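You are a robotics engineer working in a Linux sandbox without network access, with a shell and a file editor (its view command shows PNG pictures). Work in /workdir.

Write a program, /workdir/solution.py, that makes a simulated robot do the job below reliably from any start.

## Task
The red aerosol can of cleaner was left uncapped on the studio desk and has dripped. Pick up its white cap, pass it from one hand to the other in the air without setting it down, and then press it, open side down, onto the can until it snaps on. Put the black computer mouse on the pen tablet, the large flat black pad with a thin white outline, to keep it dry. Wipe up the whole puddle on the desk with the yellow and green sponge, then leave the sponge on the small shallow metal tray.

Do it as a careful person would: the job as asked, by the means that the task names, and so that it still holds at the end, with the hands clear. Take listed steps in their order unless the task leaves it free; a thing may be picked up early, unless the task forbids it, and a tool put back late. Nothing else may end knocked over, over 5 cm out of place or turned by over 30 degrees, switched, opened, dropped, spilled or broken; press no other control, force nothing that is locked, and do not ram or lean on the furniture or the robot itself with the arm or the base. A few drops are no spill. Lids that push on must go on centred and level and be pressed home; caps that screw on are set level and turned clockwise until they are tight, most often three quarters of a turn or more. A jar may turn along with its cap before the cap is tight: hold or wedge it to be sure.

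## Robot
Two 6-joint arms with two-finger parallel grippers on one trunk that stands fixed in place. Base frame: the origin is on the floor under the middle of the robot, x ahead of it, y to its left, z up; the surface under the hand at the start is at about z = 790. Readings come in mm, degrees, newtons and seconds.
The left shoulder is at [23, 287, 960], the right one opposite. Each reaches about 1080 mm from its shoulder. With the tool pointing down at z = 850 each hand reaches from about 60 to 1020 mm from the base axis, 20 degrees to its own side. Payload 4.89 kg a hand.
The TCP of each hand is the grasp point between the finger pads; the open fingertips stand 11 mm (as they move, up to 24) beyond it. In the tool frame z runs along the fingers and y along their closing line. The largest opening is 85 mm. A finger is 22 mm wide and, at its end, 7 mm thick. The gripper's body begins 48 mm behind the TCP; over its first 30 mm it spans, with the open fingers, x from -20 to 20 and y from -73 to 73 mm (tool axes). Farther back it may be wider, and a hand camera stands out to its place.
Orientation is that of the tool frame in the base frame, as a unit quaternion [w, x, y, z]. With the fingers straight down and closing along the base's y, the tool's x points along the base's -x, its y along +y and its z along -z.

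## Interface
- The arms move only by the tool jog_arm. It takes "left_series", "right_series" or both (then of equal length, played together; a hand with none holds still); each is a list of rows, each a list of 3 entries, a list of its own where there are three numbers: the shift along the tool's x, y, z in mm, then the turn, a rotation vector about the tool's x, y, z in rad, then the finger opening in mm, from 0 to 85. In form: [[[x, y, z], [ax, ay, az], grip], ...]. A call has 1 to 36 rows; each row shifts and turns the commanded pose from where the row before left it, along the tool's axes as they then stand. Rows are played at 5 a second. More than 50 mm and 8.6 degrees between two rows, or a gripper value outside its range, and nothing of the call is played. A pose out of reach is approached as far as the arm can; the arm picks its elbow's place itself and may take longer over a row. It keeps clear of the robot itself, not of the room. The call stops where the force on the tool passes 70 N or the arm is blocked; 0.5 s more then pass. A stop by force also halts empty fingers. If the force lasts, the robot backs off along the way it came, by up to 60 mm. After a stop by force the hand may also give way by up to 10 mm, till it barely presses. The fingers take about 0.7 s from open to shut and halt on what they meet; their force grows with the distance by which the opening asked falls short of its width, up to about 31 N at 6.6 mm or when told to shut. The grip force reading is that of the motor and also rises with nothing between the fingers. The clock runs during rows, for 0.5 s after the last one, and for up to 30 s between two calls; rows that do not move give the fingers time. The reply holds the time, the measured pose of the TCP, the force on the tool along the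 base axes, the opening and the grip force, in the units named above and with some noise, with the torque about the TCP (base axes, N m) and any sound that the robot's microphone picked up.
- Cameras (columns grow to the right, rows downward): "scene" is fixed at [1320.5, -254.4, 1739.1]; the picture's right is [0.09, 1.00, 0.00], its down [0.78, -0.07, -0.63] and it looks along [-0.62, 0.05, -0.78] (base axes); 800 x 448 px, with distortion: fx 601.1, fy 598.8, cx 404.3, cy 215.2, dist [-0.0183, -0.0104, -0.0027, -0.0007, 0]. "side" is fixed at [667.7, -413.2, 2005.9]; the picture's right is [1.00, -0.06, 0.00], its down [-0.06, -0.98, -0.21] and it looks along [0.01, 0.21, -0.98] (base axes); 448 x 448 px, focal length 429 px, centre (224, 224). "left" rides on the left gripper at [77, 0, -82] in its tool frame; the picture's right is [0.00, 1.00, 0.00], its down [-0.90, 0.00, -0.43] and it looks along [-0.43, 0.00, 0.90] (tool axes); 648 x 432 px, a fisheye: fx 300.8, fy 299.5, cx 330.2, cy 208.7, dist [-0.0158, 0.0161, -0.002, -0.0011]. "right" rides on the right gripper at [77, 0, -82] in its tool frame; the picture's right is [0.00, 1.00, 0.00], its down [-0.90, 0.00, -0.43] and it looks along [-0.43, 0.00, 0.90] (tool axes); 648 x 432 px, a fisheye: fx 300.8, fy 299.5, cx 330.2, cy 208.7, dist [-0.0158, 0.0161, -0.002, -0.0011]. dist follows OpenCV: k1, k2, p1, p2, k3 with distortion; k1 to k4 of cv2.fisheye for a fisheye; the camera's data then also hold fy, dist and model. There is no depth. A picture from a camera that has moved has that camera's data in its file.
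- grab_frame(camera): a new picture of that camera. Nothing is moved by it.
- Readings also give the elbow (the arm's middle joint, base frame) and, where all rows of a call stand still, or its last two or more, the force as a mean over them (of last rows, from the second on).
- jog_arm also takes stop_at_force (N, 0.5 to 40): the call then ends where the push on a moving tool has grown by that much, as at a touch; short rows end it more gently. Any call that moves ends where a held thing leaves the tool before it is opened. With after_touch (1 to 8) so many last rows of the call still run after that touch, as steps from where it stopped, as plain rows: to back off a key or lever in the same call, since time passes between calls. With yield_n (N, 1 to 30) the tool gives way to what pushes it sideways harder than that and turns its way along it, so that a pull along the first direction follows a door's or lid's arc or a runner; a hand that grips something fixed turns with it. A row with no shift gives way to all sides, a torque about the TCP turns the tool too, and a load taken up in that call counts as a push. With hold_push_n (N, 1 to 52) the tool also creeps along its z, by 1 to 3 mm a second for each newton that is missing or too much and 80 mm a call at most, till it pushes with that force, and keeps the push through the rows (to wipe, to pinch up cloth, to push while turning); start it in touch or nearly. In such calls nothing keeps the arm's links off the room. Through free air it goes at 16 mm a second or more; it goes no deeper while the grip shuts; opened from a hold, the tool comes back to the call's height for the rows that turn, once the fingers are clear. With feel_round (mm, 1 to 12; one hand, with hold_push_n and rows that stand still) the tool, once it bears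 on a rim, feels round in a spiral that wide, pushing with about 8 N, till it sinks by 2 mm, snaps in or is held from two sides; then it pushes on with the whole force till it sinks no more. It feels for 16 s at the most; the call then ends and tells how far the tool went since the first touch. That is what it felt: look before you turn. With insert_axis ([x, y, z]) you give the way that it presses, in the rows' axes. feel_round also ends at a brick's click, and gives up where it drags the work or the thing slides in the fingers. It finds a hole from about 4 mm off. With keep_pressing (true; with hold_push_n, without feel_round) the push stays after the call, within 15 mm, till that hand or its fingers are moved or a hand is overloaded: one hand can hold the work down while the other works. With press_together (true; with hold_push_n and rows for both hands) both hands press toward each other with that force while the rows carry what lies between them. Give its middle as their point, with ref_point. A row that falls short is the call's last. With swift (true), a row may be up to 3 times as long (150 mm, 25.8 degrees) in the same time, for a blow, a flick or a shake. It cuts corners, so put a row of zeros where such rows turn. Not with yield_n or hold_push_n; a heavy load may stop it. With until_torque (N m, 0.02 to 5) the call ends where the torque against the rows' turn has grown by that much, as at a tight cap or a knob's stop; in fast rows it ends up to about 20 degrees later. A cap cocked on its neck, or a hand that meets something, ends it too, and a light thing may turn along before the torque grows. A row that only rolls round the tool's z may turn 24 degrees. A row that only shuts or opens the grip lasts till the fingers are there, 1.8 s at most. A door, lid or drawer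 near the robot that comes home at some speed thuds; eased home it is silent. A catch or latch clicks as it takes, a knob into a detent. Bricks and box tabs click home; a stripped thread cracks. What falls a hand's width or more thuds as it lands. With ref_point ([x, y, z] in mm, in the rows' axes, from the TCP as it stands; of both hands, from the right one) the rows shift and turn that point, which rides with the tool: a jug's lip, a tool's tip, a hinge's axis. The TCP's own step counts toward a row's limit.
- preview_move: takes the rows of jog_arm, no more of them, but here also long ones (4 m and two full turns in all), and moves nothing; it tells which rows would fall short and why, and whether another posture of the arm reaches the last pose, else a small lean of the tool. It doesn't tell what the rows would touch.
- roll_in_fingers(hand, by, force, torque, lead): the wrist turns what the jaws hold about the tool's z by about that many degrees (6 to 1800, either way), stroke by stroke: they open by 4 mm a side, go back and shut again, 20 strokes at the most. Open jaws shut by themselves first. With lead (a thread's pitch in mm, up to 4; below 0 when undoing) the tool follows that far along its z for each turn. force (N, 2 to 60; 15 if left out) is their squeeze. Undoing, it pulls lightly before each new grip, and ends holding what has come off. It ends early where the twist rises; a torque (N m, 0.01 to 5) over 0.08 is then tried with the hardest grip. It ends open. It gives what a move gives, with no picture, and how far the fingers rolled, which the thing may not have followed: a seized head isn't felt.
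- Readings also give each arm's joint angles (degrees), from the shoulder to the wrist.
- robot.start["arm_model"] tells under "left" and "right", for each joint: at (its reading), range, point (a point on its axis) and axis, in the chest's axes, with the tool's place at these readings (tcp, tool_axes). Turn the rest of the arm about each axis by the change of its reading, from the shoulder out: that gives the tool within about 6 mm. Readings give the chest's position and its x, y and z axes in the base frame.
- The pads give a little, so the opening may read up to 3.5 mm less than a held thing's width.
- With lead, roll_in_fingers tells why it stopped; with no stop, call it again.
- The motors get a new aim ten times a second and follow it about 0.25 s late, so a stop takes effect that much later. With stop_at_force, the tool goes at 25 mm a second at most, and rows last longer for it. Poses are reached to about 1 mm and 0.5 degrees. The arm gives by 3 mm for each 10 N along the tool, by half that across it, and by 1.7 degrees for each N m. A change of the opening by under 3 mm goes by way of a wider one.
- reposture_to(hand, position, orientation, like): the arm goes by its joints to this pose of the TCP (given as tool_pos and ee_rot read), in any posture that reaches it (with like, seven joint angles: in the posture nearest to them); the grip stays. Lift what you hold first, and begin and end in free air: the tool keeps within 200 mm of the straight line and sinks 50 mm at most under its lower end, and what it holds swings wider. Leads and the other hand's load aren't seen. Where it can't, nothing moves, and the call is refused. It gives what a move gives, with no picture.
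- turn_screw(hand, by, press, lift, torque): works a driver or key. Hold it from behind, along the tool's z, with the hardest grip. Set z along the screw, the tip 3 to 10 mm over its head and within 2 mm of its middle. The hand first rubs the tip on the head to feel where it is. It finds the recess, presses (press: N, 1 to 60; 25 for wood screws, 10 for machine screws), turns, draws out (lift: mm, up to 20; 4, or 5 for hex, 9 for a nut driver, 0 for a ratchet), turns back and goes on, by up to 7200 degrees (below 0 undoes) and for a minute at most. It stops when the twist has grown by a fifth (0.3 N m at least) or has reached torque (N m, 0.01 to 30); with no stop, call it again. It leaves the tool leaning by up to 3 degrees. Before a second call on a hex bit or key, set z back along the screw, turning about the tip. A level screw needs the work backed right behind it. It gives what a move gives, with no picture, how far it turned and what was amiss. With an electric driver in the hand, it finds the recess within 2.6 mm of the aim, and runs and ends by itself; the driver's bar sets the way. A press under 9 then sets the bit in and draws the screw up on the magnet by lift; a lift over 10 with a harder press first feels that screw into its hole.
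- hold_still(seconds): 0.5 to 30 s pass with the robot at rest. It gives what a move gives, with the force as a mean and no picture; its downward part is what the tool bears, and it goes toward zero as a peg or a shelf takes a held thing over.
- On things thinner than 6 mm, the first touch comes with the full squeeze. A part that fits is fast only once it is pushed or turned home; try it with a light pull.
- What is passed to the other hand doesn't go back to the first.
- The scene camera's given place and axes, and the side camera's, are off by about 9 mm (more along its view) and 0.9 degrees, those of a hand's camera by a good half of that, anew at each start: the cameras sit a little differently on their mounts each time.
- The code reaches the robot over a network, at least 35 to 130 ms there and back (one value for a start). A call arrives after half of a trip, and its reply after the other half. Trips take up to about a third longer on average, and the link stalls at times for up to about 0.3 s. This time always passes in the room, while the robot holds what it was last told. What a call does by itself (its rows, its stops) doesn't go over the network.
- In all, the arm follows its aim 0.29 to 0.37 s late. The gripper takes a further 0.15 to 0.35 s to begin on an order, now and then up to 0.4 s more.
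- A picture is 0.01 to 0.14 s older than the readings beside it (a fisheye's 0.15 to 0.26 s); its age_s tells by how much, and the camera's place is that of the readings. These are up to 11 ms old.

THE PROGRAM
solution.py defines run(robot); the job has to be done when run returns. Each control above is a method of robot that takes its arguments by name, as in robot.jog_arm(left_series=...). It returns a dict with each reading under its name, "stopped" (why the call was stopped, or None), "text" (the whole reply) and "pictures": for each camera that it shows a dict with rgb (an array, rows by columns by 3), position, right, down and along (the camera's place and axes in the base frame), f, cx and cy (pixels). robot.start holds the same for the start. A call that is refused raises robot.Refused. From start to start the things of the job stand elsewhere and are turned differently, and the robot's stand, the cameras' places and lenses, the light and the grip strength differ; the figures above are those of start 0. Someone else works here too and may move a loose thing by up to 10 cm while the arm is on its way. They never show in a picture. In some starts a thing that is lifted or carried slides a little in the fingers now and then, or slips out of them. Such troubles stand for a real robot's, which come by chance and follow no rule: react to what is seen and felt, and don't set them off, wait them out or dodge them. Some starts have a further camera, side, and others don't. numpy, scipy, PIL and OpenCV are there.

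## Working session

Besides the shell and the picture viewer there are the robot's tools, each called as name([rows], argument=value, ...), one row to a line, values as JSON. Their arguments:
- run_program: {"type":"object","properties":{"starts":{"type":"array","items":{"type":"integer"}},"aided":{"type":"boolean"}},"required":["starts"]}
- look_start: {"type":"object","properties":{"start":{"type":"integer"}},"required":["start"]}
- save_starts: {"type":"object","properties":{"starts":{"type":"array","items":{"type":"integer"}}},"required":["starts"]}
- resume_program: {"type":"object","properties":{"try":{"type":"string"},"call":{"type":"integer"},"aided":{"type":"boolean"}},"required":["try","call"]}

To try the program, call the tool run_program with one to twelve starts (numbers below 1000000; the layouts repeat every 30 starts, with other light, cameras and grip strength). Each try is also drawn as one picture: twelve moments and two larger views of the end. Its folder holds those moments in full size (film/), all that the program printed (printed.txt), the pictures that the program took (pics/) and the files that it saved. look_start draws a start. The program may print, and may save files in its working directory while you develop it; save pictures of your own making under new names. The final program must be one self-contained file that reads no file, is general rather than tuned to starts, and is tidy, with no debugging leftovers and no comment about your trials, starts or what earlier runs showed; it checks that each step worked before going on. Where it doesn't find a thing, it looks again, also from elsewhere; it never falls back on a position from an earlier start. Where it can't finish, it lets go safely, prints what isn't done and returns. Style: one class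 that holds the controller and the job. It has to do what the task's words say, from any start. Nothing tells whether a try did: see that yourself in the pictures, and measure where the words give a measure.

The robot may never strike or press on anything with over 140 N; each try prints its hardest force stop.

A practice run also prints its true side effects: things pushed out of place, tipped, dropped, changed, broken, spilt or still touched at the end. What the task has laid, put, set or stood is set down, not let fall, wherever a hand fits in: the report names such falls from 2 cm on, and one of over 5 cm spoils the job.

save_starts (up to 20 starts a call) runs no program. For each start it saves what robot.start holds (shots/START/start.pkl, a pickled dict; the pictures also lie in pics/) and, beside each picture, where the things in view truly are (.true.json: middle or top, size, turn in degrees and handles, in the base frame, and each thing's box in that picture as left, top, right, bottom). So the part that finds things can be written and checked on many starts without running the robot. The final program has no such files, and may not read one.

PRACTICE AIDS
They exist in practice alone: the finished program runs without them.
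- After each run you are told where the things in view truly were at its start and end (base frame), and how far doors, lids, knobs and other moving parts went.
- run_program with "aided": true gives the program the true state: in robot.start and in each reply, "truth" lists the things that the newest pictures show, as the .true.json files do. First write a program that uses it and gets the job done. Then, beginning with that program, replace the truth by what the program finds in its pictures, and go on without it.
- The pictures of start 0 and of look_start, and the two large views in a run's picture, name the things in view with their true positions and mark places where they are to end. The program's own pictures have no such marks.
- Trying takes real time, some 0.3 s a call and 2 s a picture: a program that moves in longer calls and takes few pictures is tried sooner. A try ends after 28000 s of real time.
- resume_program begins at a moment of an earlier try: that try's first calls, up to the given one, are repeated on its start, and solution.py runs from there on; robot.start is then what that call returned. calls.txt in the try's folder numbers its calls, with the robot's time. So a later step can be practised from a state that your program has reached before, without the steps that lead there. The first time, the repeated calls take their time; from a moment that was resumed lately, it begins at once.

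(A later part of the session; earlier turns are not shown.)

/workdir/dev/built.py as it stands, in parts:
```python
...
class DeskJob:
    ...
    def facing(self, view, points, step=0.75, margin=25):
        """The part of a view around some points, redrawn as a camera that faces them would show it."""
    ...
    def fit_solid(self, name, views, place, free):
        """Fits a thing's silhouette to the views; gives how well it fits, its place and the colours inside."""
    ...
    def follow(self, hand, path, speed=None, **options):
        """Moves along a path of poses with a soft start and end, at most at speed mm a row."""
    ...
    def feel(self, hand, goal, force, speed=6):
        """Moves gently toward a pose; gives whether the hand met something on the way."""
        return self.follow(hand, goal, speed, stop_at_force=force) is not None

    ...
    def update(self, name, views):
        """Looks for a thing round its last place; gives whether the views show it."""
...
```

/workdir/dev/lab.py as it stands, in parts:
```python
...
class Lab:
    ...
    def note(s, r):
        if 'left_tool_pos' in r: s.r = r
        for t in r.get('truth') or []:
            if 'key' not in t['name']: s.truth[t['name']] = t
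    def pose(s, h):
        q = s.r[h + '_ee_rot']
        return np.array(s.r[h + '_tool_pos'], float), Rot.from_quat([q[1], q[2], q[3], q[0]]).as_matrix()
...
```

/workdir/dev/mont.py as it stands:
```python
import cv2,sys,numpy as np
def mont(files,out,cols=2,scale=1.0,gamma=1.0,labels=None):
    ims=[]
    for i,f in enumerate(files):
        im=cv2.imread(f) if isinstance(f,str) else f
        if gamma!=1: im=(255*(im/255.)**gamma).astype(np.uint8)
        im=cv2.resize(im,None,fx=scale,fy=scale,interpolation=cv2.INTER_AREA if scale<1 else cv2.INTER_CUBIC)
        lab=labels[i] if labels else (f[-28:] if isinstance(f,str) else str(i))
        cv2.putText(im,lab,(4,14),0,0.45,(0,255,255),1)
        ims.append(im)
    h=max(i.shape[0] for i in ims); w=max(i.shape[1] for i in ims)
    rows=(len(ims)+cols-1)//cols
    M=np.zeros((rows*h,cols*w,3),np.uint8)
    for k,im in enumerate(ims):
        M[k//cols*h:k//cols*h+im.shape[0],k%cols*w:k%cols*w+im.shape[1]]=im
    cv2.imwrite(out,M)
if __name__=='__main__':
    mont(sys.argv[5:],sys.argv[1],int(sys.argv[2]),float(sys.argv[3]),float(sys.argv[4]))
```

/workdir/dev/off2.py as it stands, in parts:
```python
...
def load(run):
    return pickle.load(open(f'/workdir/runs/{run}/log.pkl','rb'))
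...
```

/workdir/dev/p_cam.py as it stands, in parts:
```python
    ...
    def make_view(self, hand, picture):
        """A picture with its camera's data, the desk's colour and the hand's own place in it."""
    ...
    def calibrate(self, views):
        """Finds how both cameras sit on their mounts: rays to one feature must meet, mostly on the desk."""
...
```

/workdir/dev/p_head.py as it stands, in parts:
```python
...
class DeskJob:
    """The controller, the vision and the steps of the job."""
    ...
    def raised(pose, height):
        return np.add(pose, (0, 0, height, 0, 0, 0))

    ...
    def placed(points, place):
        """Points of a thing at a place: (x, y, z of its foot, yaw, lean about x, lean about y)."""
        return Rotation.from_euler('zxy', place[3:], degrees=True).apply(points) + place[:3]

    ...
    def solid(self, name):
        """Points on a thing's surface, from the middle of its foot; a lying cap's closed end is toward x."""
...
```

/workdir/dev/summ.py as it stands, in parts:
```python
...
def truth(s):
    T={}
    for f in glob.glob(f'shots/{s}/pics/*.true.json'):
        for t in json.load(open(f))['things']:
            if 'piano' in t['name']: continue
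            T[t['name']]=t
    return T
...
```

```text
 297.5 s: done: put the sponge on the tray
The job is done.

start 136: the program ran to its end; ended at 341 s after 131 calls; force stops 0; side effects: none; picture: runs/031_start136/film.png
truly, at the start (base frame, mm): lid middle [630.0, -130.0, 816.0], turned -90.0 degrees; oven cleaner can middle [771.0, -99.0, 887.0], turned -95.0 degrees; computer mouse middle [633.0, 205.0, 811.0], turned -84.0 degrees; pen tablet middle [790.0, -440.0, 794.0], turned -87.0 degrees; bench sponge middle [779.0, 2.0, 806.0]; parts tray middle [565.0, -421.0, 797.0], turned -9.0 degrees; stage piano a sharp four key middle [527.0, 166.0, 736.0], turned to -0.0 degrees (shut 0.0, open 3.0); stage piano c sharp five key middle [527.0, 124.0, 736.0], turned to -0.0 degrees (shut 0.0, open 3.0); stage piano g sharp four key middle [527.0, 193.0, 736.0], turned to -0.0 degrees (shut 0.0, open 3.0); stage piano d sharp five key middle [527.0, 96.0, 736.0], turned to -0.0 degrees (shut 0.0, open 3.0); stage piano f sharp four key middle [527.0, 219.0, 736.0], turned to -0.0 degrees (shut 0.0, open 3.0); stage piano b four key middle [490.0, 155.0, 728.0], turned to -0.0 degrees (shut 0.0, open 3.0); stage piano c five key middle [491.0, 136.0, 728.0], turned to -0.0 degrees (shut 0.0, open 3.0); stage piano a four key middle [490.0, 180.0, 728.0], turned to -0.0 degrees (shut 0.0, open 3.0); stage piano d five key middle [492.0, 110.0, 728.0], turned to -0.0 degrees (shut 0.0, open 3.0); stage piano g four key middle [490.0, 205.0, 728.0], turned to -0.0 degrees (shut 0.0, open 3.0)
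truly, at the end (base frame, mm): lid middle [768.0, -99.0, 980.0], turned -85.0 degrees; oven cleaner can middle [768.0, -99.0, 887.0], turned -95.0 degrees; computer mouse middle [800.0, -439.0, 819.0], turned -94.0 degrees; pen tablet middle [790.0, -440.0, 794.0], turned -87.0 degrees; bench sponge middle [562.0, -420.0, 820.0]; parts tray middle [565.0, -421.0, 797.0], turned -9.0 degrees; stage piano d sharp three key middle [527.0, 426.0, 736.0], turned to -0.0 degrees (shut 0.0, open 3.0); stage piano c sharp three key middle [527.0, 454.0, 736.0], turned to -0.0 degrees (shut 0.0, open 3.0); stage piano d three key middle [492.0, 440.0, 728.0], turned to -0.0 degrees (shut 0.0, open 3.0); stage piano e three key middle [491.0, 415.0, 728.0], turned to -0.0 degrees (shut 0.0, open 3.0); stage piano f sharp three key middle [527.0, 384.0, 736.0], turned to -0.0 degrees (shut 0.0, open 3.0); wrist rest middle [665.0, 530.0, 798.0], turned -89.0 degrees; stage piano f three key middle [490.0, 396.0, 728.0], turned to -0.0 degrees (shut 0.0, open 3.0); stage piano c three key middle [491.0, 466.0, 728.0], turned to -0.0 degrees (shut 0.0, open 3.0); stage piano a sharp two key middle [527.0, 497.0, 736.0], turned to -0.0 degrees (shut 0.0, open 3.0); stage piano b two key middle [490.0, 485.0, 728.0], turned to -0.0 degrees (shut 0.0, open 3.0)
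truly, parts that move: stage piano a sharp four key turns from 0 (shut) to 3 (open) degrees: -0 at the start, -0 to -0 on the way, -0 at the end; stage piano c sharp five key turns from 0 (shut) to 3 (open) degrees: -0 at the start, -0 to -0 on the way, -0 at the end; stage piano g sharp four key turns from 0 (shut) to 3 (open) degrees: -0 at the start, -0 to -0 on the way, -0 at the end; stage piano d sharp five key turns from 0 (shut) to 3 (open) degrees: -0 at the start, -0 to -0 on the way, -0 at the end; stage piano f sharp four key turns from 0 (shut) to 3 (open) degrees: -0 at the start, -0 to -0 on the way, -0 at the end; stage piano b four key turns from 0 (shut) to 3 (open) degrees: -0 at the start, -0 to -0 on the way, -0 at the end; stage piano c five key turns from 0 (shut) to 3 (open) degrees: -0 at the start, -0 to -0 on the way, -0 at the end; stage piano a four key turns from 0 (shut) to 3 (open) degrees: -0 at the start, -0 to -0 on the way, -0 at the end
  20.3 s: the can is at [770. -99.]
  20.3 s: the tablet is at [ 799. -439.]
  20.3 s: the tray is at [ 565. -420.]
  20.3 s: the cap is at [ 629. -129.]
  20.3 s: the mouse is at [632. 205.]
  20.3 s: the sponge is at [778.   3.]
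  72.9 s: the cap is passed from the left hand to the right
  90.4 s: the cap has snapped on
  94.5 s: done: press the cap onto the can
 160.7 s: the mouse is set down at [ 799. -440.]
 171.9 s: done: put the mouse on the tablet
 221.9 s: the sponge is drawn into the open
 234.6 s: the sponge is now at [754.  50.]
 302.4 s: done: wipe up the puddle
 327.5 s: the sponge is set down at [ 564. -421.]
 336.8 s: done: put the sponge on the tray
The job is done.

start 137: the program ran to its end; ended at 388 s after 144 calls; force stops 0; side effects: none; picture: runs/031_start137/film.png
truly, at the start (base frame, mm): lid middle [580.0, -80.0, 816.0], turned -90.0 degrees; oven cleaner can middle [704.0, -82.0, 887.0], turned 142.0 degrees; computer mouse middle [641.0, 270.0, 811.0], turned 44.0 degrees; pen tablet middle [740.0, -390.0, 794.0], turned -87.0 degrees; bench sponge middle [735.0, 38.0, 806.0]; parts tray middle [521.0, -392.0, 797.0], turned 10.0 degrees; stage piano d sharp five key middle [477.0, 146.0, 736.0], turned to -0.0 degrees (shut 0.0, open 3.0); stage piano f sharp five key middle [477.0, 104.0, 736.0], turned to -0.0 degrees (shut 0.0, open 3.0); stage piano c sharp five key middle [477.0, 174.0, 736.0], turned to -0.0 degrees (shut 0.0, open 3.0); stage piano g sharp five key middle [477.0, 78.0, 736.0], turned to -0.0 degrees (shut 0.0, open 3.0); stage piano a sharp seven key middle [477.0, -279.0, 736.0], turned to -0.0 degrees (shut 0.0, open 3.0); stage piano a sharp five key middle [477.0, 51.0, 736.0], turned to -0.0 degrees (shut 0.0, open 3.0); stage piano a sharp four key middle [477.0, 216.0, 736.0], turned to -0.0 degrees (shut 0.0, open 3.0); stage piano g sharp seven key middle [477.0, -253.0, 736.0], turned to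 -0.0 degrees (shut 0.0, open 3.0); stage piano g sharp four key middle [477.0, 243.0, 736.0], turned to -0.0 degrees (shut 0.0, open 3.0); stage piano e five key middle [441.0, 134.0, 728.0], turned to -0.0 degrees (shut 0.0, open 3.0)
truly, at the end (base frame, mm): lid middle [702.0, -80.0, 980.0], turned -102.0 degrees; oven cleaner can middle [702.0, -80.0, 887.0], turned 142.0 degrees; computer mouse middle [750.0, -390.0, 819.0], turned -63.0 degrees; pen tablet middle [740.0, -390.0, 794.0], turned -87.0 degrees; bench sponge middle [522.0, -391.0, 820.0]; parts tray middle [521.0, -392.0, 797.0], turned 10.0 degrees; stage piano f sharp three key middle [477.0, 434.0, 736.0], turned to -0.0 degrees (shut 0.0, open 3.0); stage piano g sharp three key middle [477.0, 408.0, 736.0], turned to -0.0 degrees (shut 0.0, open 3.0); wrist rest middle [615.0, 580.0, 798.0], turned -89.0 degrees; stage piano d sharp three key middle [477.0, 477.0, 736.0], turned to -0.0 degrees (shut 0.0, open 3.0); stage piano a sharp three key middle [477.0, 381.0, 736.0], turned to -0.0 degrees (shut 0.0, open 3.0); stage piano c sharp three key middle [477.0, 504.0, 736.0], turned to -0.0 degrees (shut 0.0, open 3.0); stage piano g three key middle [439.0, 420.0, 728.0], turned to -0.0 degrees (shut 0.0, open 3.0); stage piano f three key middle [440.0, 446.0, 728.0], turned to -0.0 degrees (shut 0.0, open 3.0); stage piano e three key middle [441.0, 465.0, 728.0], turned to -0.0 degrees (shut 0.0, open 3.0); stage piano a three key middle [439.0, 395.0, 728.0], turned to -0.0 degrees (shut 0.0, open 3.0)
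truly, parts that move: stage piano d sharp five key turns from 0 (shut) to 3 (open) degrees: -0 at the start, -0 to -0 on the way, -0 at the end; stage piano f sharp five key turns from 0 (shut) to 3 (open) degrees: -0 at the start, -0 to -0 on the way, -0 at the end; stage piano c sharp five key turns from 0 (shut) to 3 (open) degrees: -0 at the start, -0 to -0 on the way, -0 at the end; stage piano g sharp five key turns from 0 (shut) to 3 (open) degrees: -0 at the start, -0 to -0 on the way, -0 at the end; stage piano a sharp seven key turns from 0 (shut) to 3 (open) degrees: -0 at the start, -0 to -0 on the way, -0 at the end; stage piano a sharp five key turns from 0 (shut) to 3 (open) degrees: -0 at the start, -0 to -0 on the way, -0 at the end; stage piano a sharp four key turns from 0 (shut) to 3 (open) degrees: -0 at the start, -0 to -0 on the way, -0 at the end; stage piano g sharp seven key turns from 0 (shut) to 3 (open) degrees: -0 at the start, -0 to -0 on the way, -0 at the end
  20.8 s: the can is at [704. -82.]
  20.8 s: the tablet is at [ 750. -389.]
  20.8 s: the tray is at [ 521. -391.]
  20.8 s: the cap is at [580. -80.]
  20.8 s: the mouse is at [641. 270.]
  20.8 s: the sponge is at [735.  38.]
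  75.5 s: the cap is passed from the left hand to the right
  97.0 s: the cap has snapped on
 101.0 s: done: press the cap onto the can
 152.6 s: the mouse is set down at [ 559. -111.]
 198.9 s: the mouse is set down at [ 750. -390.]
 208.0 s: done: put the mouse on the tablet
 310.9 s: done: wipe up the puddle
 329.9 s: the sponge is set down at [ 560. -110.]
 373.3 s: the sponge is set down at [ 521. -391.]
 382.8 s: done: put the sponge on the tray
The job is done.

start 138: the program ran to its end; ended at 355 s after 130 calls; force stops 0; side effects: none; picture: runs/031_start138/film.png
truly, at the start (base frame, mm): lid middle [580.0, -80.0, 816.0], turned -90.0 degrees; oven cleaner can middle [668.0, -99.0, 887.0], turned -169.0 degrees; computer mouse middle [656.0, 264.0, 811.0], turned 150.0 degrees; pen tablet middle [740.0, -390.0, 794.0], turned -87.0 degrees; bench sponge middle [706.0, 37.0, 806.0]; parts tray middle [500.0, -186.0, 797.0], turned 105.0 degrees; stage piano a sharp seven key middle [477.0, -279.0, 736.0], turned to -0.0 degrees (shut 0.0, open 3.0); stage piano g sharp seven key middle [477.0, -253.0, 736.0], turned to -0.0 degrees (shut 0.0, open 3.0); stage piano f sharp seven key middle [477.0, -227.0, 736.0], turned to -0.0 degrees (shut 0.0, open 3.0); stage piano c eight key middle [450.0, -312.0, 728.0], turned to -0.0 degrees (shut 0.0, open 3.0); stage piano b seven key middle [440.0, -291.0, 728.0], turned to -0.0 degrees (shut 0.0, open 3.0); stage piano a seven key middle [439.0, -266.0, 728.0], turned to -0.0 degrees (shut 0.0, open 3.0); stage piano g seven key middle [439.0, -240.0, 728.0], turned to -0.0 degrees (shut 0.0, open 3.0); stage piano d sharp seven key middle [477.0, -184.0, 736.0], turned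 to -0.0 degrees (shut 0.0, open 3.0); stage piano f seven key middle [440.0, -215.0, 728.0], turned to -0.0 degrees (shut 0.0, open 3.0); stage piano e seven key middle [441.0, -196.0, 728.0], turned to -0.0 degrees (shut 0.0, open 3.0)
truly, at the end (base frame, mm): lid middle [667.0, -97.0, 980.0], turned -113.0 degrees; oven cleaner can middle [667.0, -97.0, 887.0], turned -169.0 degrees; computer mouse middle [750.0, -390.0, 819.0], turned 115.0 degrees; pen tablet middle [740.0, -390.0, 794.0], turned -87.0 degrees; bench sponge middle [495.0, -201.0, 820.0]; parts tray middle [494.0, -201.0, 797.0], turned 103.0 degrees; stage piano f sharp three key middle [477.0, 434.0, 736.0], turned to -0.0 degrees (shut 0.0, open 3.0); stage piano g sharp three key middle [477.0, 408.0, 736.0], turned to -0.0 degrees (shut 0.0, open 3.0); wrist rest middle [615.0, 580.0, 798.0], turned -89.0 degrees; stage piano a sharp three key middle [477.0, 381.0, 736.0], turned to -0.0 degrees (shut 0.0, open 3.0); stage piano d sharp three key middle [477.0, 476.0, 736.0], turned to -0.0 degrees (shut 0.0, open 3.0); stage piano g three key middle [440.0, 420.0, 728.0], turned to -0.0 degrees (shut 0.0, open 3.0); stage piano c sharp three key middle [477.0, 504.0, 736.0], turned to -0.0 degrees (shut 0.0, open 3.0); stage piano f three key middle [440.0, 446.0, 728.0], turned to -0.0 degrees (shut 0.0, open 3.0); stage piano a three key middle [440.0, 395.0, 728.0], turned to -0.0 degrees (shut 0.0, open 3.0); stage piano e three key middle [441.0, 465.0, 728.0], turned to -0.0 degrees (shut 0.0, open 3.0)
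truly, parts that move: stage piano a sharp seven key turns from 0 (shut) to 3 (open) degrees: -0 at the start, -0 to -0 on the way, -0 at the end; stage piano g sharp seven key turns from 0 (shut) to 3 (open) degrees: -0 at the start, -0 to -0 on the way, -0 at the end; stage piano f sharp seven key turns from 0 (shut) to 3 (open) degrees: -0 at the start, -0 to -0 on the way, -0 at the end; stage piano c eight key turns from 0 (shut) to 3 (open) degrees: -0 at the start, -0 to -0 on the way, -0 at the end; stage piano b seven key turns from 0 (shut) to 3 (open) degrees: -0 at the start, -0 to -0 on the way, -0 at the end; stage piano a seven key turns from 0 (shut) to 3 (open) degrees: -0 at the start, -0 to -0 on the way, -0 at the end; stage piano g seven key turns from 0 (shut) to 3 (open) degrees: -0 at the start, -0 to -0 on the way, -0 at the end; stage piano d sharp seven key turns from 0 (shut) to 3 (open) degrees: -0 at the start, -0 to -0 on the way, -0 at the end
  20.6 s: the can is at [ 668. -100.]
  20.6 s: the tablet is at [ 750. -391.]
  20.6 s: the tray is at [ 500. -187.]
  20.6 s: the cap is at [580. -81.]
  20.6 s: the mouse is at [656. 264.]
  20.6 s: the sponge is at [706.  36.]
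  76.1 s: the cap is passed from the left hand to the right
  95.0 s: the cap has snapped on
  99.2 s: done: press the cap onto the can
 156.8 s: the mouse has shifted in the fingers or touched something
 159.4 s: the mouse is set down at [ 608. -233.]
 200.4 s: the mouse is set down at [ 749. -390.]
 209.3 s: done: put the mouse on the tablet
 225.2 s: the tray is now at [ 494. -202.]
 309.1 s: done: wipe up the puddle
 317.3 s: the tray is now at [ 495. -201.]
 333.9 s: the sponge is set down at [ 495. -202.]
 350.0 s: done: put the sponge on the tray
The job is done.

start 139: the program ran to its end; ended at 360 s after 130 calls; force stops 0; side effects: none; picture: runs/031_start139/film.png
truly, at the start (base frame, mm): lid middle [580.0, -130.0, 816.0], turned -90.0 degrees; oven cleaner can middle [665.0, -114.0, 887.0], turned -42.0 degrees; computer mouse middle [523.0, 173.0, 811.0], turned -153.0 degrees; pen tablet middle [740.0, -440.0, 794.0], turned -87.0 degrees; bench sponge middle [720.0, 10.0, 806.0]; parts tray middle [551.0, -411.0, 797.0], turned -23.0 degrees; stage piano c sharp five key middle [477.0, 124.0, 736.0], turned to -0.0 degrees (shut 0.0, open 3.0); stage piano d sharp five key middle [477.0, 96.0, 736.0], turned to -0.0 degrees (shut 0.0, open 3.0); stage piano a sharp four key middle [477.0, 166.0, 736.0], turned to -0.0 degrees (shut 0.0, open 3.0); stage piano f sharp five key middle [477.0, 54.0, 736.0], turned to -0.0 degrees (shut 0.0, open 3.0); stage piano g sharp four key middle [477.0, 193.0, 736.0], turned to -0.0 degrees (shut 0.0, open 3.0); stage piano g sharp five key middle [477.0, 28.0, 736.0], turned to -0.0 degrees (shut 0.0, open 3.0); stage piano f sharp four key middle [477.0, 219.0, 736.0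], turned to -0.0 degrees (shut 0.0, open 3.0); stage piano a sharp five key middle [477.0, 1.0, 736.0], turned to -0.0 degrees (shut 0.0, open 3.0); stage piano d five key middle [442.0, 110.0, 728.0], turned to -0.0 degrees (shut 0.0, open 3.0); stage piano g sharp seven key middle [477.0, -303.0, 736.0], turned to -0.0 degrees (shut 0.0, open 3.0)
truly, at the end (base frame, mm): lid middle [664.0, -114.0, 980.0], turned -132.0 degrees; oven cleaner can middle [664.0, -114.0, 887.0], turned -43.0 degrees; computer mouse middle [749.0, -439.0, 819.0], turned -120.0 degrees; pen tablet middle [740.0, -440.0, 794.0], turned -87.0 degrees; bench sponge middle [553.0, -409.0, 820.0]; parts tray middle [551.0, -411.0, 797.0], turned -23.0 degrees; wrist rest middle [615.0, 530.0, 798.0], turned -89.0 degrees; stage piano d sharp three key middle [477.0, 427.0, 736.0], turned to -0.0 degrees (shut 0.0, open 3.0); stage piano c sharp three key middle [477.0, 454.0, 736.0], turned to -0.0 degrees (shut 0.0, open 3.0); stage piano f sharp three key middle [477.0, 384.0, 736.0], turned to -0.0 degrees (shut 0.0, open 3.0); stage piano a sharp two key middle [477.0, 497.0, 736.0], turned to -0.0 degrees (shut 0.0, open 3.0); stage piano g sharp three key middle [477.0, 358.0, 736.0], turned to -0.0 degrees (shut 0.0, open 3.0); stage piano d three key middle [442.0, 441.0, 728.0], turned to -0.0 degrees (shut 0.0, open 3.0); stage piano e three key middle [441.0, 415.0, 728.0], turned to -0.0 degrees (shut 0.0, open 3.0); stage piano f three key middle [440.0, 396.0, 728.0], turned to -0.0 degrees (shut 0.0, open 3.0); stage piano c three key middle [441.0, 466.0, 728.0], turned to -0.0 degrees (shut 0.0, open 3.0)
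truly, parts that move: stage piano c sharp five key turns from 0 (shut) to 3 (open) degrees: -0 at the start, -0 to -0 on the way, -0 at the end; stage piano d sharp five key turns from 0 (shut) to 3 (open) degrees: -0 at the start, -0 to -0 on the way, -0 at the end; stage piano a sharp four key turns from 0 (shut) to 3 (open) degrees: -0 at the start, -0 to -0 on the way, -0 at the end; stage piano f sharp five key turns from 0 (shut) to 3 (open) degrees: -0 at the start, -0 to -0 on the way, -0 at the end; stage piano g sharp four key turns from 0 (shut) to 3 (open) degrees: -0 at the start, -0 to -0 on the way, -0 at the end; stage piano g sharp five key turns from 0 (shut) to 3 (open) degrees: -0 at the start, -0 to -0 on the way, -0 at the end; stage piano f sharp four key turns from 0 (shut) to 3 (open) degrees: -0 at the start, -0 to -0 on the way, -0 at the end; stage piano a sharp five key turns from 0 (shut) to 3 (open) degrees: -0 at the start, -0 to -0 on the way, -0 at the end
  20.7 s: the can is at [ 666. -114.]
  20.7 s: the tablet is at [ 750. -440.]
  20.7 s: the tray is at [ 551. -411.]
  20.7 s: the cap is at [ 581. -130.]
  20.7 s: the mouse is at [524. 173.]
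  20.7 s: the sponge is at [721.  10.]
  80.5 s: the cap is passed from the left hand to the right
  99.5 s: the cap has snapped on
 103.7 s: done: press the cap onto the can
 156.1 s: the mouse has shifted in the fingers or touched something
 158.3 s: the mouse is set down at [ 573. -246.]
 162.3 s: the mouse is now at [ 566. -232.]
 202.8 s: the mouse is set down at [ 750. -440.]
 212.3 s: done: put the mouse on the tablet
 320.6 s: done: wipe up the puddle
 345.8 s: the sponge is set down at [ 553. -409.]
 355.9 s: done: put the sponge on the tray
The job is done.

start 140: the program ran to its end; ended at 383 s after 150 calls; force stops 0; side effects: none; picture: runs/031_start140/film.png
truly, at the start (base frame, mm): lid middle [630.0, -130.0, 816.0], turned -90.0 degrees; oven cleaner can middle [760.0, -104.0, 887.0], turned 65.0 degrees; computer mouse middle [751.0, 198.0, 811.0], turned 109.0 degrees; pen tablet middle [700.0, -612.0, 794.0], turned -99.0 degrees; bench sponge middle [790.0, 41.0, 806.0]; parts tray middle [708.0, -257.0, 797.0], turned -93.0 degrees; stage piano a sharp four key middle [527.0, 166.0, 736.0], turned to -0.0 degrees (shut 0.0, open 3.0); stage piano g sharp four key middle [527.0, 193.0, 736.0], turned to -0.0 degrees (shut 0.0, open 3.0); stage piano c sharp five key middle [527.0, 124.0, 736.0], turned to -0.0 degrees (shut 0.0, open 3.0); stage piano f sharp four key middle [527.0, 219.0, 736.0], turned to -0.0 degrees (shut 0.0, open 3.0); stage piano d sharp five key middle [527.0, 96.0, 736.0], turned to -0.0 degrees (shut 0.0, open 3.0); stage piano b four key middle [490.0, 155.0, 728.0], turned to -0.0 degrees (shut 0.0, open 3.0); stage piano a four key middle [489.0, 180.0, 728.0], turned to -0.0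 degrees (shut 0.0, open 3.0); stage piano c five key middle [491.0, 136.0, 728.0], turned to -0.0 degrees (shut 0.0, open 3.0); stage piano g sharp seven key middle [527.0, -303.0, 736.0], turned to -0.0 degrees (shut 0.0, open 3.0); stage piano f sharp seven key middle [527.0, -276.0, 736.0], turned to -0.0 degrees (shut 0.0, open 3.0)
truly, at the end (base frame, mm): lid middle [759.0, -106.0, 980.0], turned -85.0 degrees; oven cleaner can middle [759.0, -106.0, 887.0], turned 65.0 degrees; computer mouse middle [710.0, -614.0, 819.0], turned 149.0 degrees; pen tablet middle [700.0, -612.0, 794.0], turned -99.0 degrees; bench sponge middle [707.0, -257.0, 820.0]; parts tray middle [708.0, -257.0, 797.0], turned -93.0 degrees; stage piano d sharp three key middle [527.0, 427.0, 736.0], turned to -0.0 degrees (shut 0.0, open 3.0); stage piano c sharp three key middle [527.0, 454.0, 736.0], turned to -0.0 degrees (shut 0.0, open 3.0); stage piano d three key middle [492.0, 441.0, 728.0], turned to -0.0 degrees (shut 0.0, open 3.0); stage piano e three key middle [491.0, 415.0, 728.0], turned to -0.0 degrees (shut 0.0, open 3.0); stage piano f sharp three key middle [527.0, 384.0, 736.0], turned to -0.0 degrees (shut 0.0, open 3.0); wrist rest middle [665.0, 530.0, 798.0], turned -89.0 degrees; stage piano f three key middle [490.0, 396.0, 728.0], turned to -0.0 degrees (shut 0.0, open 3.0); stage piano c three key middle [491.0, 466.0, 728.0], turned to -0.0 degrees (shut 0.0, open 3.0); stage piano a sharp two key middle [527.0, 497.0, 736.0], turned to -0.0 degrees (shut 0.0, open 3.0); stage piano b two key middle [490.0, 485.0, 728.0], turned to -0.0 degrees (shut 0.0, open 3.0)
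truly, parts that move: stage piano a sharp four key turns from 0 (shut) to 3 (open) degrees: -0 at the start, -0 to -0 on the way, -0 at the end; stage piano g sharp four key turns from 0 (shut) to 3 (open) degrees: -0 at the start, -0 to -0 on the way, -0 at the end; stage piano c sharp five key turns from 0 (shut) to 3 (open) degrees: -0 at the start, -0 to -0 on the way, -0 at the end; stage piano f sharp four key turns from 0 (shut) to 3 (open) degrees: -0 at the start, -0 to -0 on the way, -0 at the end; stage piano d sharp five key turns from 0 (shut) to 3 (open) degrees: -0 at the start, -0 to -0 on the way, -0 at the end; stage piano b four key turns from 0 (shut) to 3 (open) degrees: -0 at the start, -0 to -0 on the way, -0 at the end; stage piano a four key turns from 0 (shut) to 3 (open) degrees: -0 at the start, -0 to -0 on the way, -0 at the end; stage piano c five key turns from 0 (shut) to 3 (open) degrees: -0 at the start, -0 to -0 on the way, -0 at the end
  21.6 s: the can is at [ 760. -104.]
  21.6 s: the tablet is at [ 711. -614.]
  21.6 s: the tray is at [ 708. -257.]
  21.6 s: the cap is at [ 630. -130.]
  21.6 s: the mouse is at [751. 197.]
  21.6 s: the sponge is at [790.  41.]
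  76.1 s: the cap is passed from the left hand to the right
  93.1 s: the cap has snapped on
  97.1 s: done: press the cap onto the can
 145.6 s: the mouse slipped out of the right hand
 150.7 s: the mouse is now at [618. -50.]
 174.3 s: the mouse has shifted in the fingers or touched something
 177.6 s: the mouse is set down at [ 600. -332.]
 180.6 s: the mouse is now at [ 607. -316.]
 217.4 s: the mouse is set down at [ 710. -614.]
 224.4 s: done: put the mouse on the tablet
 263.6 s: the sponge is drawn into the open
 348.7 s: done: wipe up the puddle
 370.0 s: the sponge is set down at [ 707. -256.]
 375.9 s: done: put the sponge on the tray
The job is done.
```

```bash
cd /workdir; python3 dev/t_dry.py $(cd runs; ls -d 031_*); sed -n 28,56p runs/031_start133/calls.txt | tr '\n' ';'; echo; sed -n 28,52p runs/031_start131/calls.txt | tr '\n' ';'; echo; ls runs/031_start133/pics/*.png | sed 's/.*\///' | sort -n | head -24 | tr '\n' ' '
```

```text
28 71.1 s jog_arm;29 72.9 s jog_arm;30 74.2 s jog_arm;31 79.6 s jog_arm;32 79.7 s grab_frame;33 83.9 s jog_arm;34 85.2 s jog_arm;35 85.2 s grab_frame;36 85.3 s grab_frame;37 86.8 s jog_arm;38 86.8 s grab_frame;39 86.9 s grab_frame;40 88.5 s jog_arm;41 88.6 s grab_frame;42 88.7 s grab_frame;43 90.3 s jog_arm;44 93.9 s jog_arm;45 96.5 s jog_arm;46 98.0 s jog_arm;47 101.3 s jog_arm;48 102.4 s jog_arm;49 103.9 s jog_arm;50 105.6 s jog_arm;51 107.8 s jog_arm;52 107.9 s grab_frame;53 114.1 s jog_arm;54 120.0 s jog_arm;55 120.0 s grab_frame;56 123.5 s jog_arm;
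28 75.0 s jog_arm;29 76.8 s jog_arm;30 78.7 s jog_arm;31 80.1 s jog_arm;32 85.8 s jog_arm;33 85.9 s grab_frame;34 89.8 s jog_arm;35 91.1 s jog_arm;36 91.2 s grab_frame;37 91.4 s grab_frame;38 93.3 s jog_arm;39 97.0 s jog_arm;40 100.8 s jog_arm;41 102.4 s jog_arm;42 104.4 s jog_arm;43 106.8 s jog_arm;44 106.9 s grab_frame;45 113.7 s jog_arm;46 119.5 s jog_arm;47 119.5 s grab_frame;48 123.2 s jog_arm;49 125.9 s jog_arm;50 126.0 s grab_frame;51 134.8 s jog_arm;52 134.9 s grab_frame;
000_left.png 000_right.png 000_scene.png 000_side.png 002_right.png 005_right.png 007_right.png 010_left.png 012_left.png 015_left.png 019_left.png 021_left.png 030_left.png 031_right.png 042_left.png 046_left.png 047_right.png 049_left.png 050_right.png 052_left.png 053_right.png 067_left.png 071_left.png 075_right.png 
```

View /workdir/dev/m1.png

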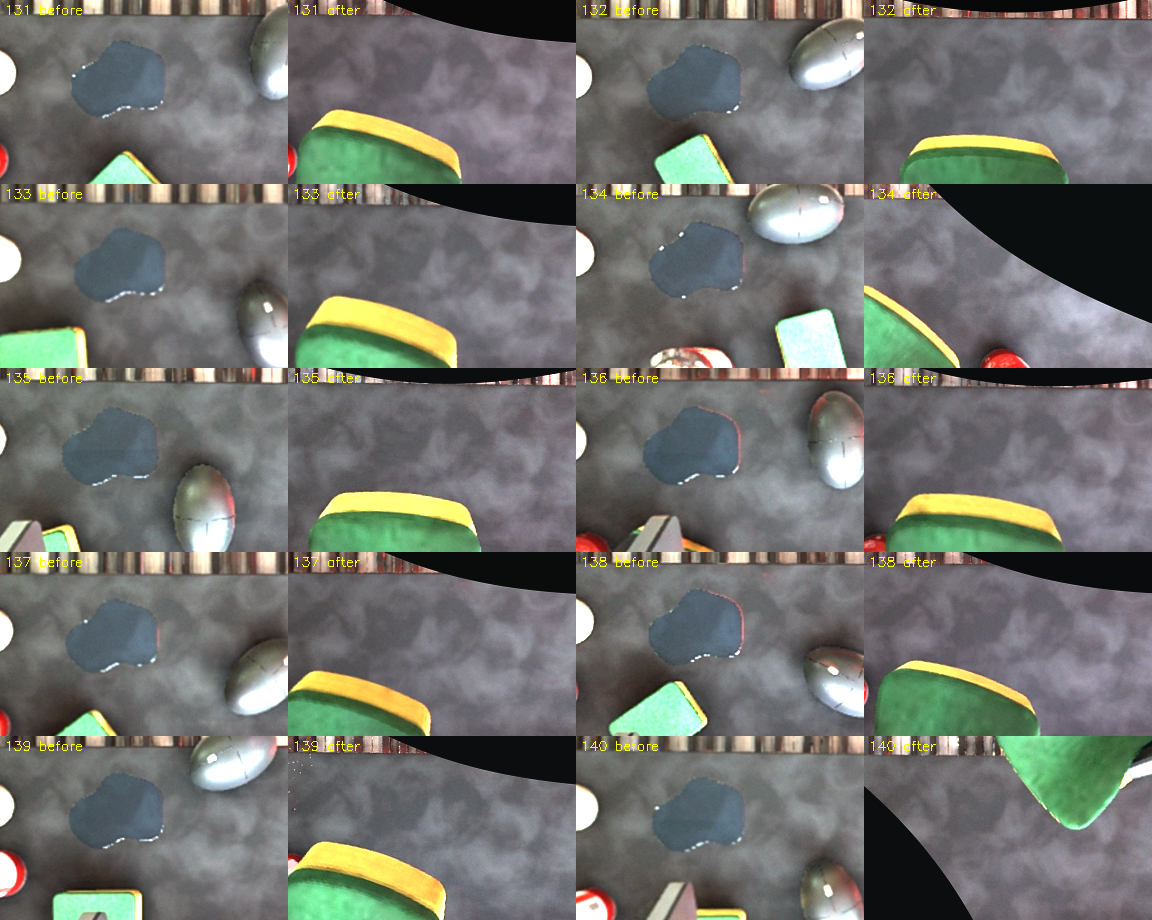

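```bash
cd /workdir; cp solution.py dev/solution_v3.py; mkdir -p dev/keep; cp -r runs/031_start133/pics dev/keep/133; cp -r runs/031_start138/pics dev/keep/138; cp -r runs/031_start139/pics dev/keep/139; cat > solution.py <<'EOF'
import sys; sys.path.insert(0,'/workdir/dev')
from wrap import Dev
import numpy as np
class D(Dev):
    def jog(s,hand,rows,**o):
        r=super().jog(hand,rows,**o); st=s.state
        t={k:(s.truth.get(k) or {}) for k in ('lid','oven cleaner can')}
        print(o,s.pose(hand),'F',st[hand+'_force'],'T',st[hand+'_torque'],st[hand+'_opening'],st[hand+'_gripper_force'],(st['stopped'] or '')[:40],st.get('heard'))
        return r
    def tr(s):
        r=s.robot.grab_frame(camera='left')
        print('   ',[(k,v.get('centre'),v.get('tilt')) for k,v in s.truth.items() if k in('lid','oven cleaner can')])
def run(robot):
    s=D(robot); hand='right'; s.grip[hand]=0.
    seat=s.raised(s.pose(hand),-42); print('seat',seat); s.tr()
    s.feel(hand, s.raised(seat, 5), 12, 4); s.tr()
    for force in (20, 8):
        if force < 10 or 'snap' not in s.heard:
            s.feel(hand, np.r_[s.pose(hand)[:2], seat[2] - 14, seat[3:]], force, 1.5); s.tr()
    s.follow(hand, s.raised(seat, 4), 1.5); s.tr()
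    s.feel(hand, s.raised(seat, 15), 1.5, 1); s.tr()
    s.follow(hand, s.raised(seat, 30), 1.5); s.tr()
EOF
```

```text
(no output)
```

resume_program(try="031_start133", call=43, aided=true)

```text
start 133: the program ran to its end; ended at 107 s after 13 calls; force stops 0; side effects: polish aerosol/cap is still touched; bench sponge was laid on the spill, not wiped over it; picture: runs/032_start133/film.png
truly, at the start (base frame, mm): lid middle [580.0, -80.0, 816.0], turned -90.0 degrees; oven cleaner can middle [696.0, -113.0, 887.0], turned -9.0 degrees; computer mouse middle [669.0, 266.0, 811.0], turned 108.0 degrees; pen tablet middle [740.0, -390.0, 794.0], turned -87.0 degrees; bench sponge middle [704.0, -14.0, 806.0]; parts tray middle [522.0, -317.0, 797.0], turned 166.0 degrees; stage piano d sharp five key middle [477.0, 146.0, 736.0], turned to -0.0 degrees (shut 0.0, open 3.0); stage piano c sharp five key middle [477.0, 174.0, 736.0], turned to -0.0 degrees (shut 0.0, open 3.0); stage piano f sharp five key middle [477.0, 104.0, 736.0], turned to -0.0 degrees (shut 0.0, open 3.0); stage piano a sharp four key middle [477.0, 216.0, 736.0], turned to -0.0 degrees (shut 0.0, open 3.0); stage piano g sharp five key middle [477.0, 77.0, 736.0], turned to -0.0 degrees (shut 0.0, open 3.0); stage piano g sharp four key middle [477.0, 243.0, 736.0], turned to -0.0 degrees (shut 0.0, open 3.0); stage piano d five key middle [442.0, 160.0, 728.0], turned to -0.0 degrees (shut 0.0, open 3.0); stage piano a sharp five key middle [477.0, 51.0, 736.0], turned to -0.0 degrees (shut 0.0, open 3.0); stage piano e five key middle [441.0, 134.0, 728.0], turned to -0.0 degrees (shut 0.0, open 3.0); stage piano c five key middle [441.0, 186.0, 728.0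], turned to -0.0 degrees (shut 0.0, open 3.0)
truly, at the end (base frame, mm): lid middle [692.0, -104.0, 1011.0], turned -95.0 degrees; oven cleaner can middle [696.0, -113.0, 887.0], turned -9.0 degrees; computer mouse middle [669.0, 266.0, 811.0], turned 108.0 degrees; pen tablet middle [740.0, -390.0, 794.0], turned -87.0 degrees; bench sponge middle [704.0, -14.0, 806.0]; parts tray middle [522.0, -317.0, 797.0], turned 166.0 degrees; workstation b six key middle [878.0, -84.0, 854.0], turned to -0.0 degrees (shut 0.0, open 3.0); workstation a six key middle [877.0, -59.0, 854.0], turned to -0.0 degrees (shut 0.0, open 3.0); workstation c seven key middle [887.0, -105.0, 854.0], turned to -0.0 degrees (shut 0.0, open 3.0); workstation g six key middle [877.0, -34.0, 854.0], turned to -0.0 degrees (shut 0.0, open 3.0); workstation f six key middle [878.0, -9.0, 854.0], turned to -0.0 degrees (shut 0.0, open 3.0); workstation e six key middle [879.0, 10.0, 854.0], turned to -0.0 degrees (shut 0.0, open 3.0); workstation a sharp six key middle [914.0, -73.0, 861.0], turned to -0.0 degrees (shut 0.0, open 3.0); workstation g sharp six key middle [914.0, -47.0, 861.0], turned to -0.0 degrees (shut 0.0, open 3.0); workstation f sharp six key middle [914.0, -20.0, 861.0], turned to -0.0 degrees (shut 0.0, open 3.0); workstation d six key middle [879.0, 36.0, 854.0], turned to -0.0 degrees (shut 0.0, open 3.0)
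truly, parts that move: stage piano d sharp five key turns from 0 (shut) to 3 (open) degrees: -0 at the start, -0 to -0 on the way, -0 at the end; stage piano c sharp five key turns from 0 (shut) to 3 (open) degrees: -0 at the start, -0 to -0 on the way, -0 at the end; stage piano f sharp five key turns from 0 (shut) to 3 (open) degrees: -0 at the start, -0 to -0 on the way, -0 at the end; stage piano a sharp four key turns from 0 (shut) to 3 (open) degrees: -0 at the start, -0 to -0 on the way, -0 at the end; stage piano g sharp five key turns from 0 (shut) to 3 (open) degrees: -0 at the start, -0 to -0 on the way, -0 at the end; stage piano g sharp four key turns from 0 (shut) to 3 (open) degrees: -0 at the start, -0 to -0 on the way, -0 at the end; stage piano d five key turns from 0 (shut) to 3 (open) degrees: -0 at the start, -0 to -0 on the way, -0 at the end; stage piano a sharp five key turns from 0 (shut) to 3 (open) degrees: -0 at the start, -0 to -0 on the way, -0 at the end
seat [ 686.  -106.1  977.6   26.3   82.2    0.2]
    [('lid', [691.0, -103.0, 1023.0], 1), ('oven cleaner can', [696.0, -113.0, 887.0], 0)]
{'stop_at_force': 12} [ 686.6 -106.2  992.3   26.3   83.    -0.6] F [0.2, 1.6, 1.5] T [-0.01, 0.01, -0.02] 55.9 35.0 stopped in row 15 (right hand): the forc None
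    [('lid', [692.0, -104.0, 996.0], 1), ('oven cleaner can', [696.0, -113.0, 887.0], 0)]
{'stop_at_force': 20} [ 686.2 -106.3  992.2   26.5   82.8   -0.7] F [0.9, -0.4, 1.6] T [-0.06, -0.07, 0.04] 55.9 34.3 stopped in row 11 (right hand): the forc None
    [('lid', [691.0, -104.0, 996.0], 1), ('oven cleaner can', [696.0, -113.0, 887.0], 0)]
{'stop_at_force': 8} [ 686.1 -106.3  992.3   26.5   83.1   -0.5] F [0.3, 0.3, 1.8] T [-0.06, -0.04, -0.02] 55.9 34.9 stopped in row 5 (right hand): the force None
    [('lid', [691.0, -104.0, 996.0], 0), ('oven cleaner can', [696.0, -113.0, 887.0], 0)]
{} [ 686.4 -106.1  991.9   25.8   82.9   -0.6] F [-0.8, 0.6, 23.6] T [-0.44, -0.38, 0.01] 55.9 34.5  None
    [('lid', [692.0, -104.0, 995.0], 1), ('oven cleaner can', [696.0, -113.0, 887.0], 0)]
{'stop_at_force': 1.5} [ 686.4 -106.1  992.1   25.9   83.    -0.5] F [-1.0, 0.0, 1.1] T [-0.01, -0.01, 0.02] 55.9 35.0 stopped in row 2 (right hand): the force None
    [('lid', [691.0, -104.0, 996.0], 1), ('oven cleaner can', [696.0, -113.0, 888.0], 0)]
{} [ 686.6 -106.7 1007.2   26.4   82.1    0.2] F [0.3, -0.5, 0.3] T [0.0, 0.03, -0.02] 55.9 34.2  None
    [('lid', [692.0, -104.0, 1011.0], 1), ('oven cleaner can', [696.0, -113.0, 887.0], 0)]
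```

```bash
cd /workdir; cp dev/solution_v3.py solution.py; python3 - <<'EOF'
import sys; sys.path.insert(0,'dev')
from mont import mont
d='dev/keep/133/'
mont([d+f for f in ('046_left.png','047_right.png','049_left.png','050_right.png','052_left.png','053_right.png')],'dev/m1.png',2,1.0,0.9)
EOF
```

```text
(no output)
```

View /workdir/dev/m1.png

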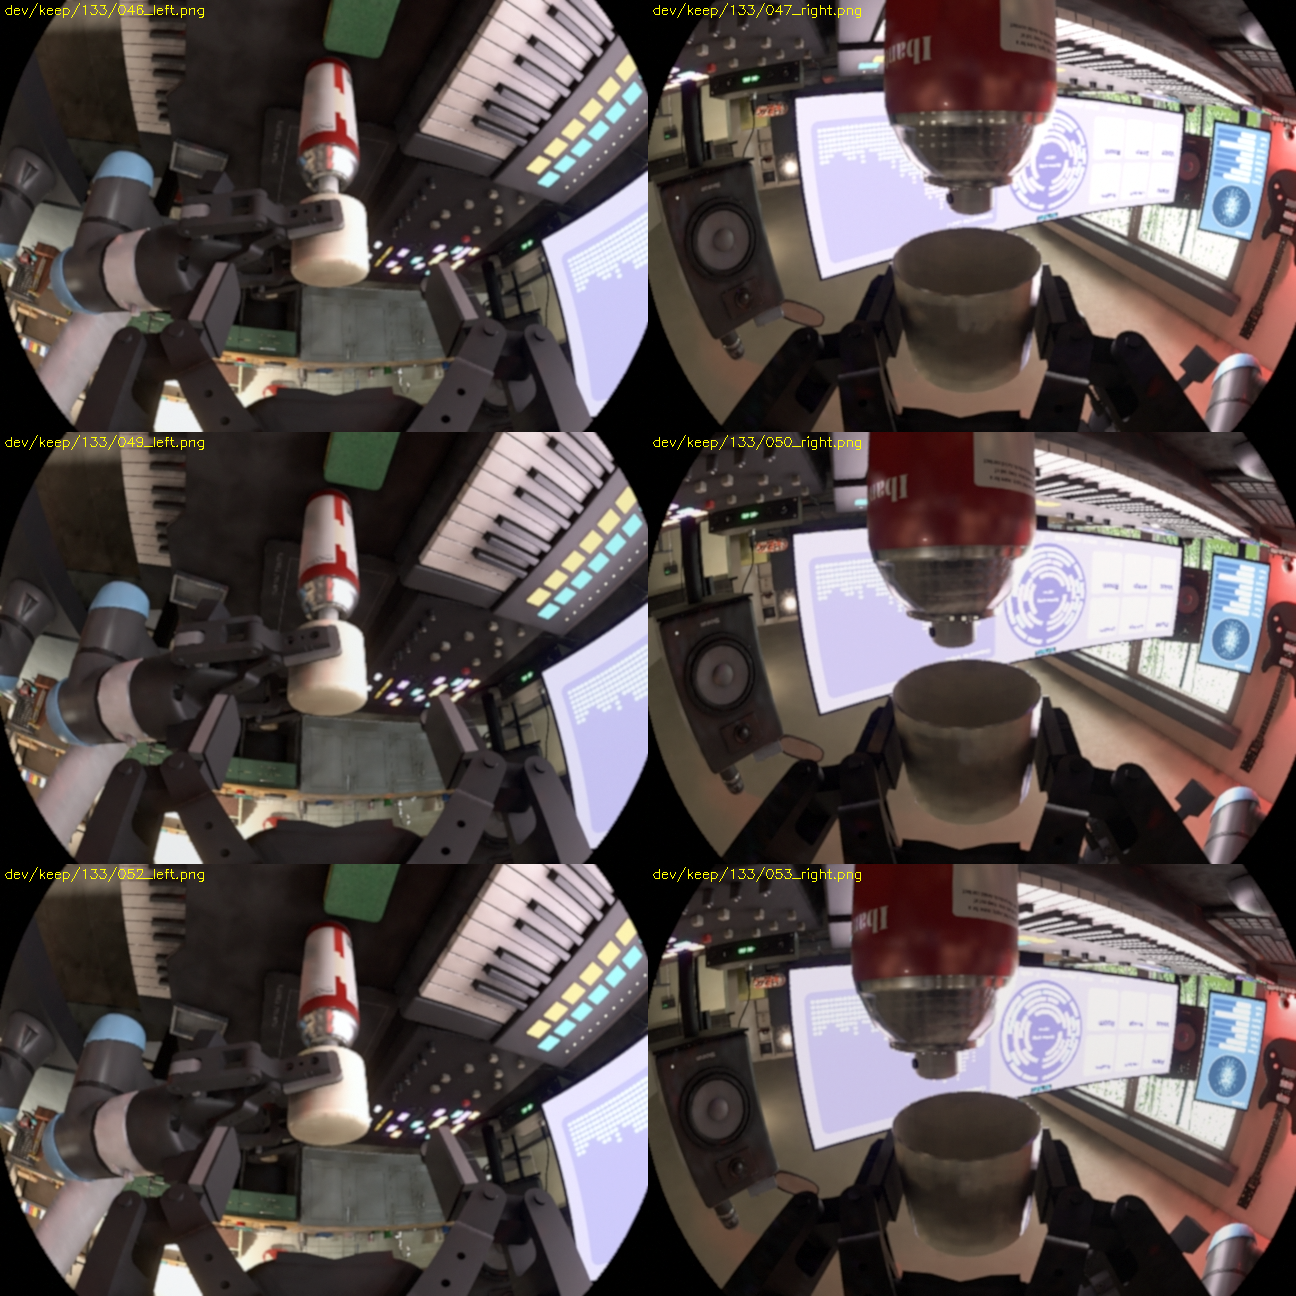

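```bash
cd /workdir; for s in 131 132 134 135 136 137 140; do cp -r runs/031_start$s/pics dev/keep/$s; done; for s in 131 132 133 134 135 136 137 138 139 140; do cp runs/031_start$s/{calls.txt,printed.txt} dev/keep/$s/; done; ls runs/*/log.pkl | wc -l; nproc; cat > dev/off3.py <<'EOF'
# views rebuilt from the pictures of self-contained runs
import sys,glob,json,os,re,pickle; sys.path.insert(0,'/workdir/dev')
import numpy as np, cv2, built
from scipy.spatial.transform import Rotation
np.set_printoptions(suppress=True,precision=1,linewidth=200)
class R: start=None
C=np.array([[0,1,0],[-0.9026,0,-0.4305],[-0.4305,0,0.9026]])
def files(d):
    fs=[f for f in glob.glob(d+'/*.png') if f[:-4].split('_')[-1] in('left','right')]
    return sorted(fs,key=lambda f:int(os.path.basename(f).split('_')[0]))
def view(j,f,opening=85):
    c=json.load(open(f[:-4]+'.json')); hand=f[:-4].split('_')[-1]
    A=np.array([c[k] for k in('right','down','along')]); T=Rotation.from_matrix(A.T@C)
    pos=np.array(c['position'])-T.apply(built.CAMERA); x,y,z,w=T.as_quat()
    j.state=dict(j.state or {},**{hand+'_ee_rot':[w,x,y,z],hand+'_tool_pos':pos,hand+'_opening':opening,'time':0})
    return j.make_view(hand,dict(c,position=np.array(c['position']),rgb=cv2.imread(f)[...,::-1].copy()))
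def job(d):
    j=built.DeskJob(R); fs=files(d)
    if os.path.exists(d+'/cal.pkl'): j.mount,j.place=pickle.load(open(d+'/cal.pkl','rb'))
    else:
        V=[view(j,f) for f in fs[:8]]; j.calibrate(V); j.say=lambda t:None; j.note(V); pickle.dump((j.mount,j.place),open(d+'/cal.pkl','wb'))
    return j,fs
EOF
cat > dev/t_can.py <<'EOF'
from off3 import *
from multiprocessing import Pool
TRUE={131:(689,-88),132:(732,-131),133:(696,-113),134:(676,95),135:(799,-111),136:(771,-99),137:(704,-82),138:(668,-99),139:(665,-114),140:(760,-104)}
def one(s):
    j,fs=job(f'/workdir/dev/keep/{s}'); t=np.array(TRUE[s]); out=[f'{s} survey {j.place["can"][:2]-t}']
    j.place.pop('cap'); 
    j.update('can',[view(j,fs[12])]); out.append(f'first {j.place["can"][:2]-t}')
    k=13
    while fs[k].endswith('left.png') and fs[k+1].endswith('right.png') and int(os.path.basename(fs[k+1])[:3])-int(os.path.basename(fs[k])[:3])==1:
        V=[view(j,fs[k]),view(j,fs[k+1],56)]
        q,b,_=j.fit_solid('can',V,j.place['can'],[0,1])
        j.update('can',V[:1])
        q2,b2,_=j.fit_solid('can',V,j.place['can'],[0,1])
        out.append(f'| one {j.place["can"][:2]-t} both {b[:2]-t} {q:.2f} {b2[:2]-t} facing {j.facing(V[1],j.placed(j.solid("can"),j.place["can"])) is not None}')
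        k+=2
    return ' '.join(out)
if __name__=='__main__':
    with Pool(4) as p:
        for r in p.imap(one,TRUE): print(r,flush=True)
EOF
cd dev; OMP_NUM_THREADS=1 python3 t_can.py
```

```text
50
2
131 survey [0.6 0.4] first [0.4 1. ] | one [-0.5  3.7] both [0.7 0.4] 0.47 [0.6 0.4] facing True
132 survey [ 1.2 -0. ] first [ 0.4 -0. ] | one [-0.9  2.4] both [ 0.6 -0.2] 0.53 [ 0.4 -0.1] facing True
133 survey [ 1.5 -0.2] first [0.3 0.2] | one [0.1 1. ] both [ 0.5 -0.3] 0.46 [ 0.5 -0.1] facing True | one [-1.6  7.2] both [0.4 0.4] 0.44 [0.5 0.2] facing True | one [-1.6  7.3] both [0.5 0.4] 0.41 [0.4 0.4] facing True
134 survey [-0.1  0. ] first [-1.3  1.4] | one [-1.5  1.8] both [-0.7  1. ] 0.37 [-0.6  0.8] facing True
135 survey [0.3 2.2] first [0.7 2. ] | one [0.7 2. ] both [0.4 2.9] 0.51 [0.4 2.9] facing True
136 survey [-0.8  0.5] first [-0.5  1.7] | one [-1.3  3.1] both [-0.3  1.3] 0.43 [-0.3  1.5] facing True
137 survey [-0.3  0.2] first [-0.2  0.5] | one [-1.3  1.9] both [-0.9  1.3] 0.48 [-0.8  1.3] facing True
138 survey [-0.1 -0.6] first [-0.1 -0.2] | one [-0.9  1.2] both [-0.1 -0.1] 0.47 [-0.1 -0.1] facing True
139 survey [ 0.8 -0. ] first [1.4 0.6] | one [0.4 2.5] both [1.  1.1] 0.44 [1.  1.1] facing True
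140 survey [-0.3 -0. ] first [-0.9  0.9] | one [-1.2  1.8] both [-0.7  1. ] 0.54 [-0.7  1.1] facing True
```

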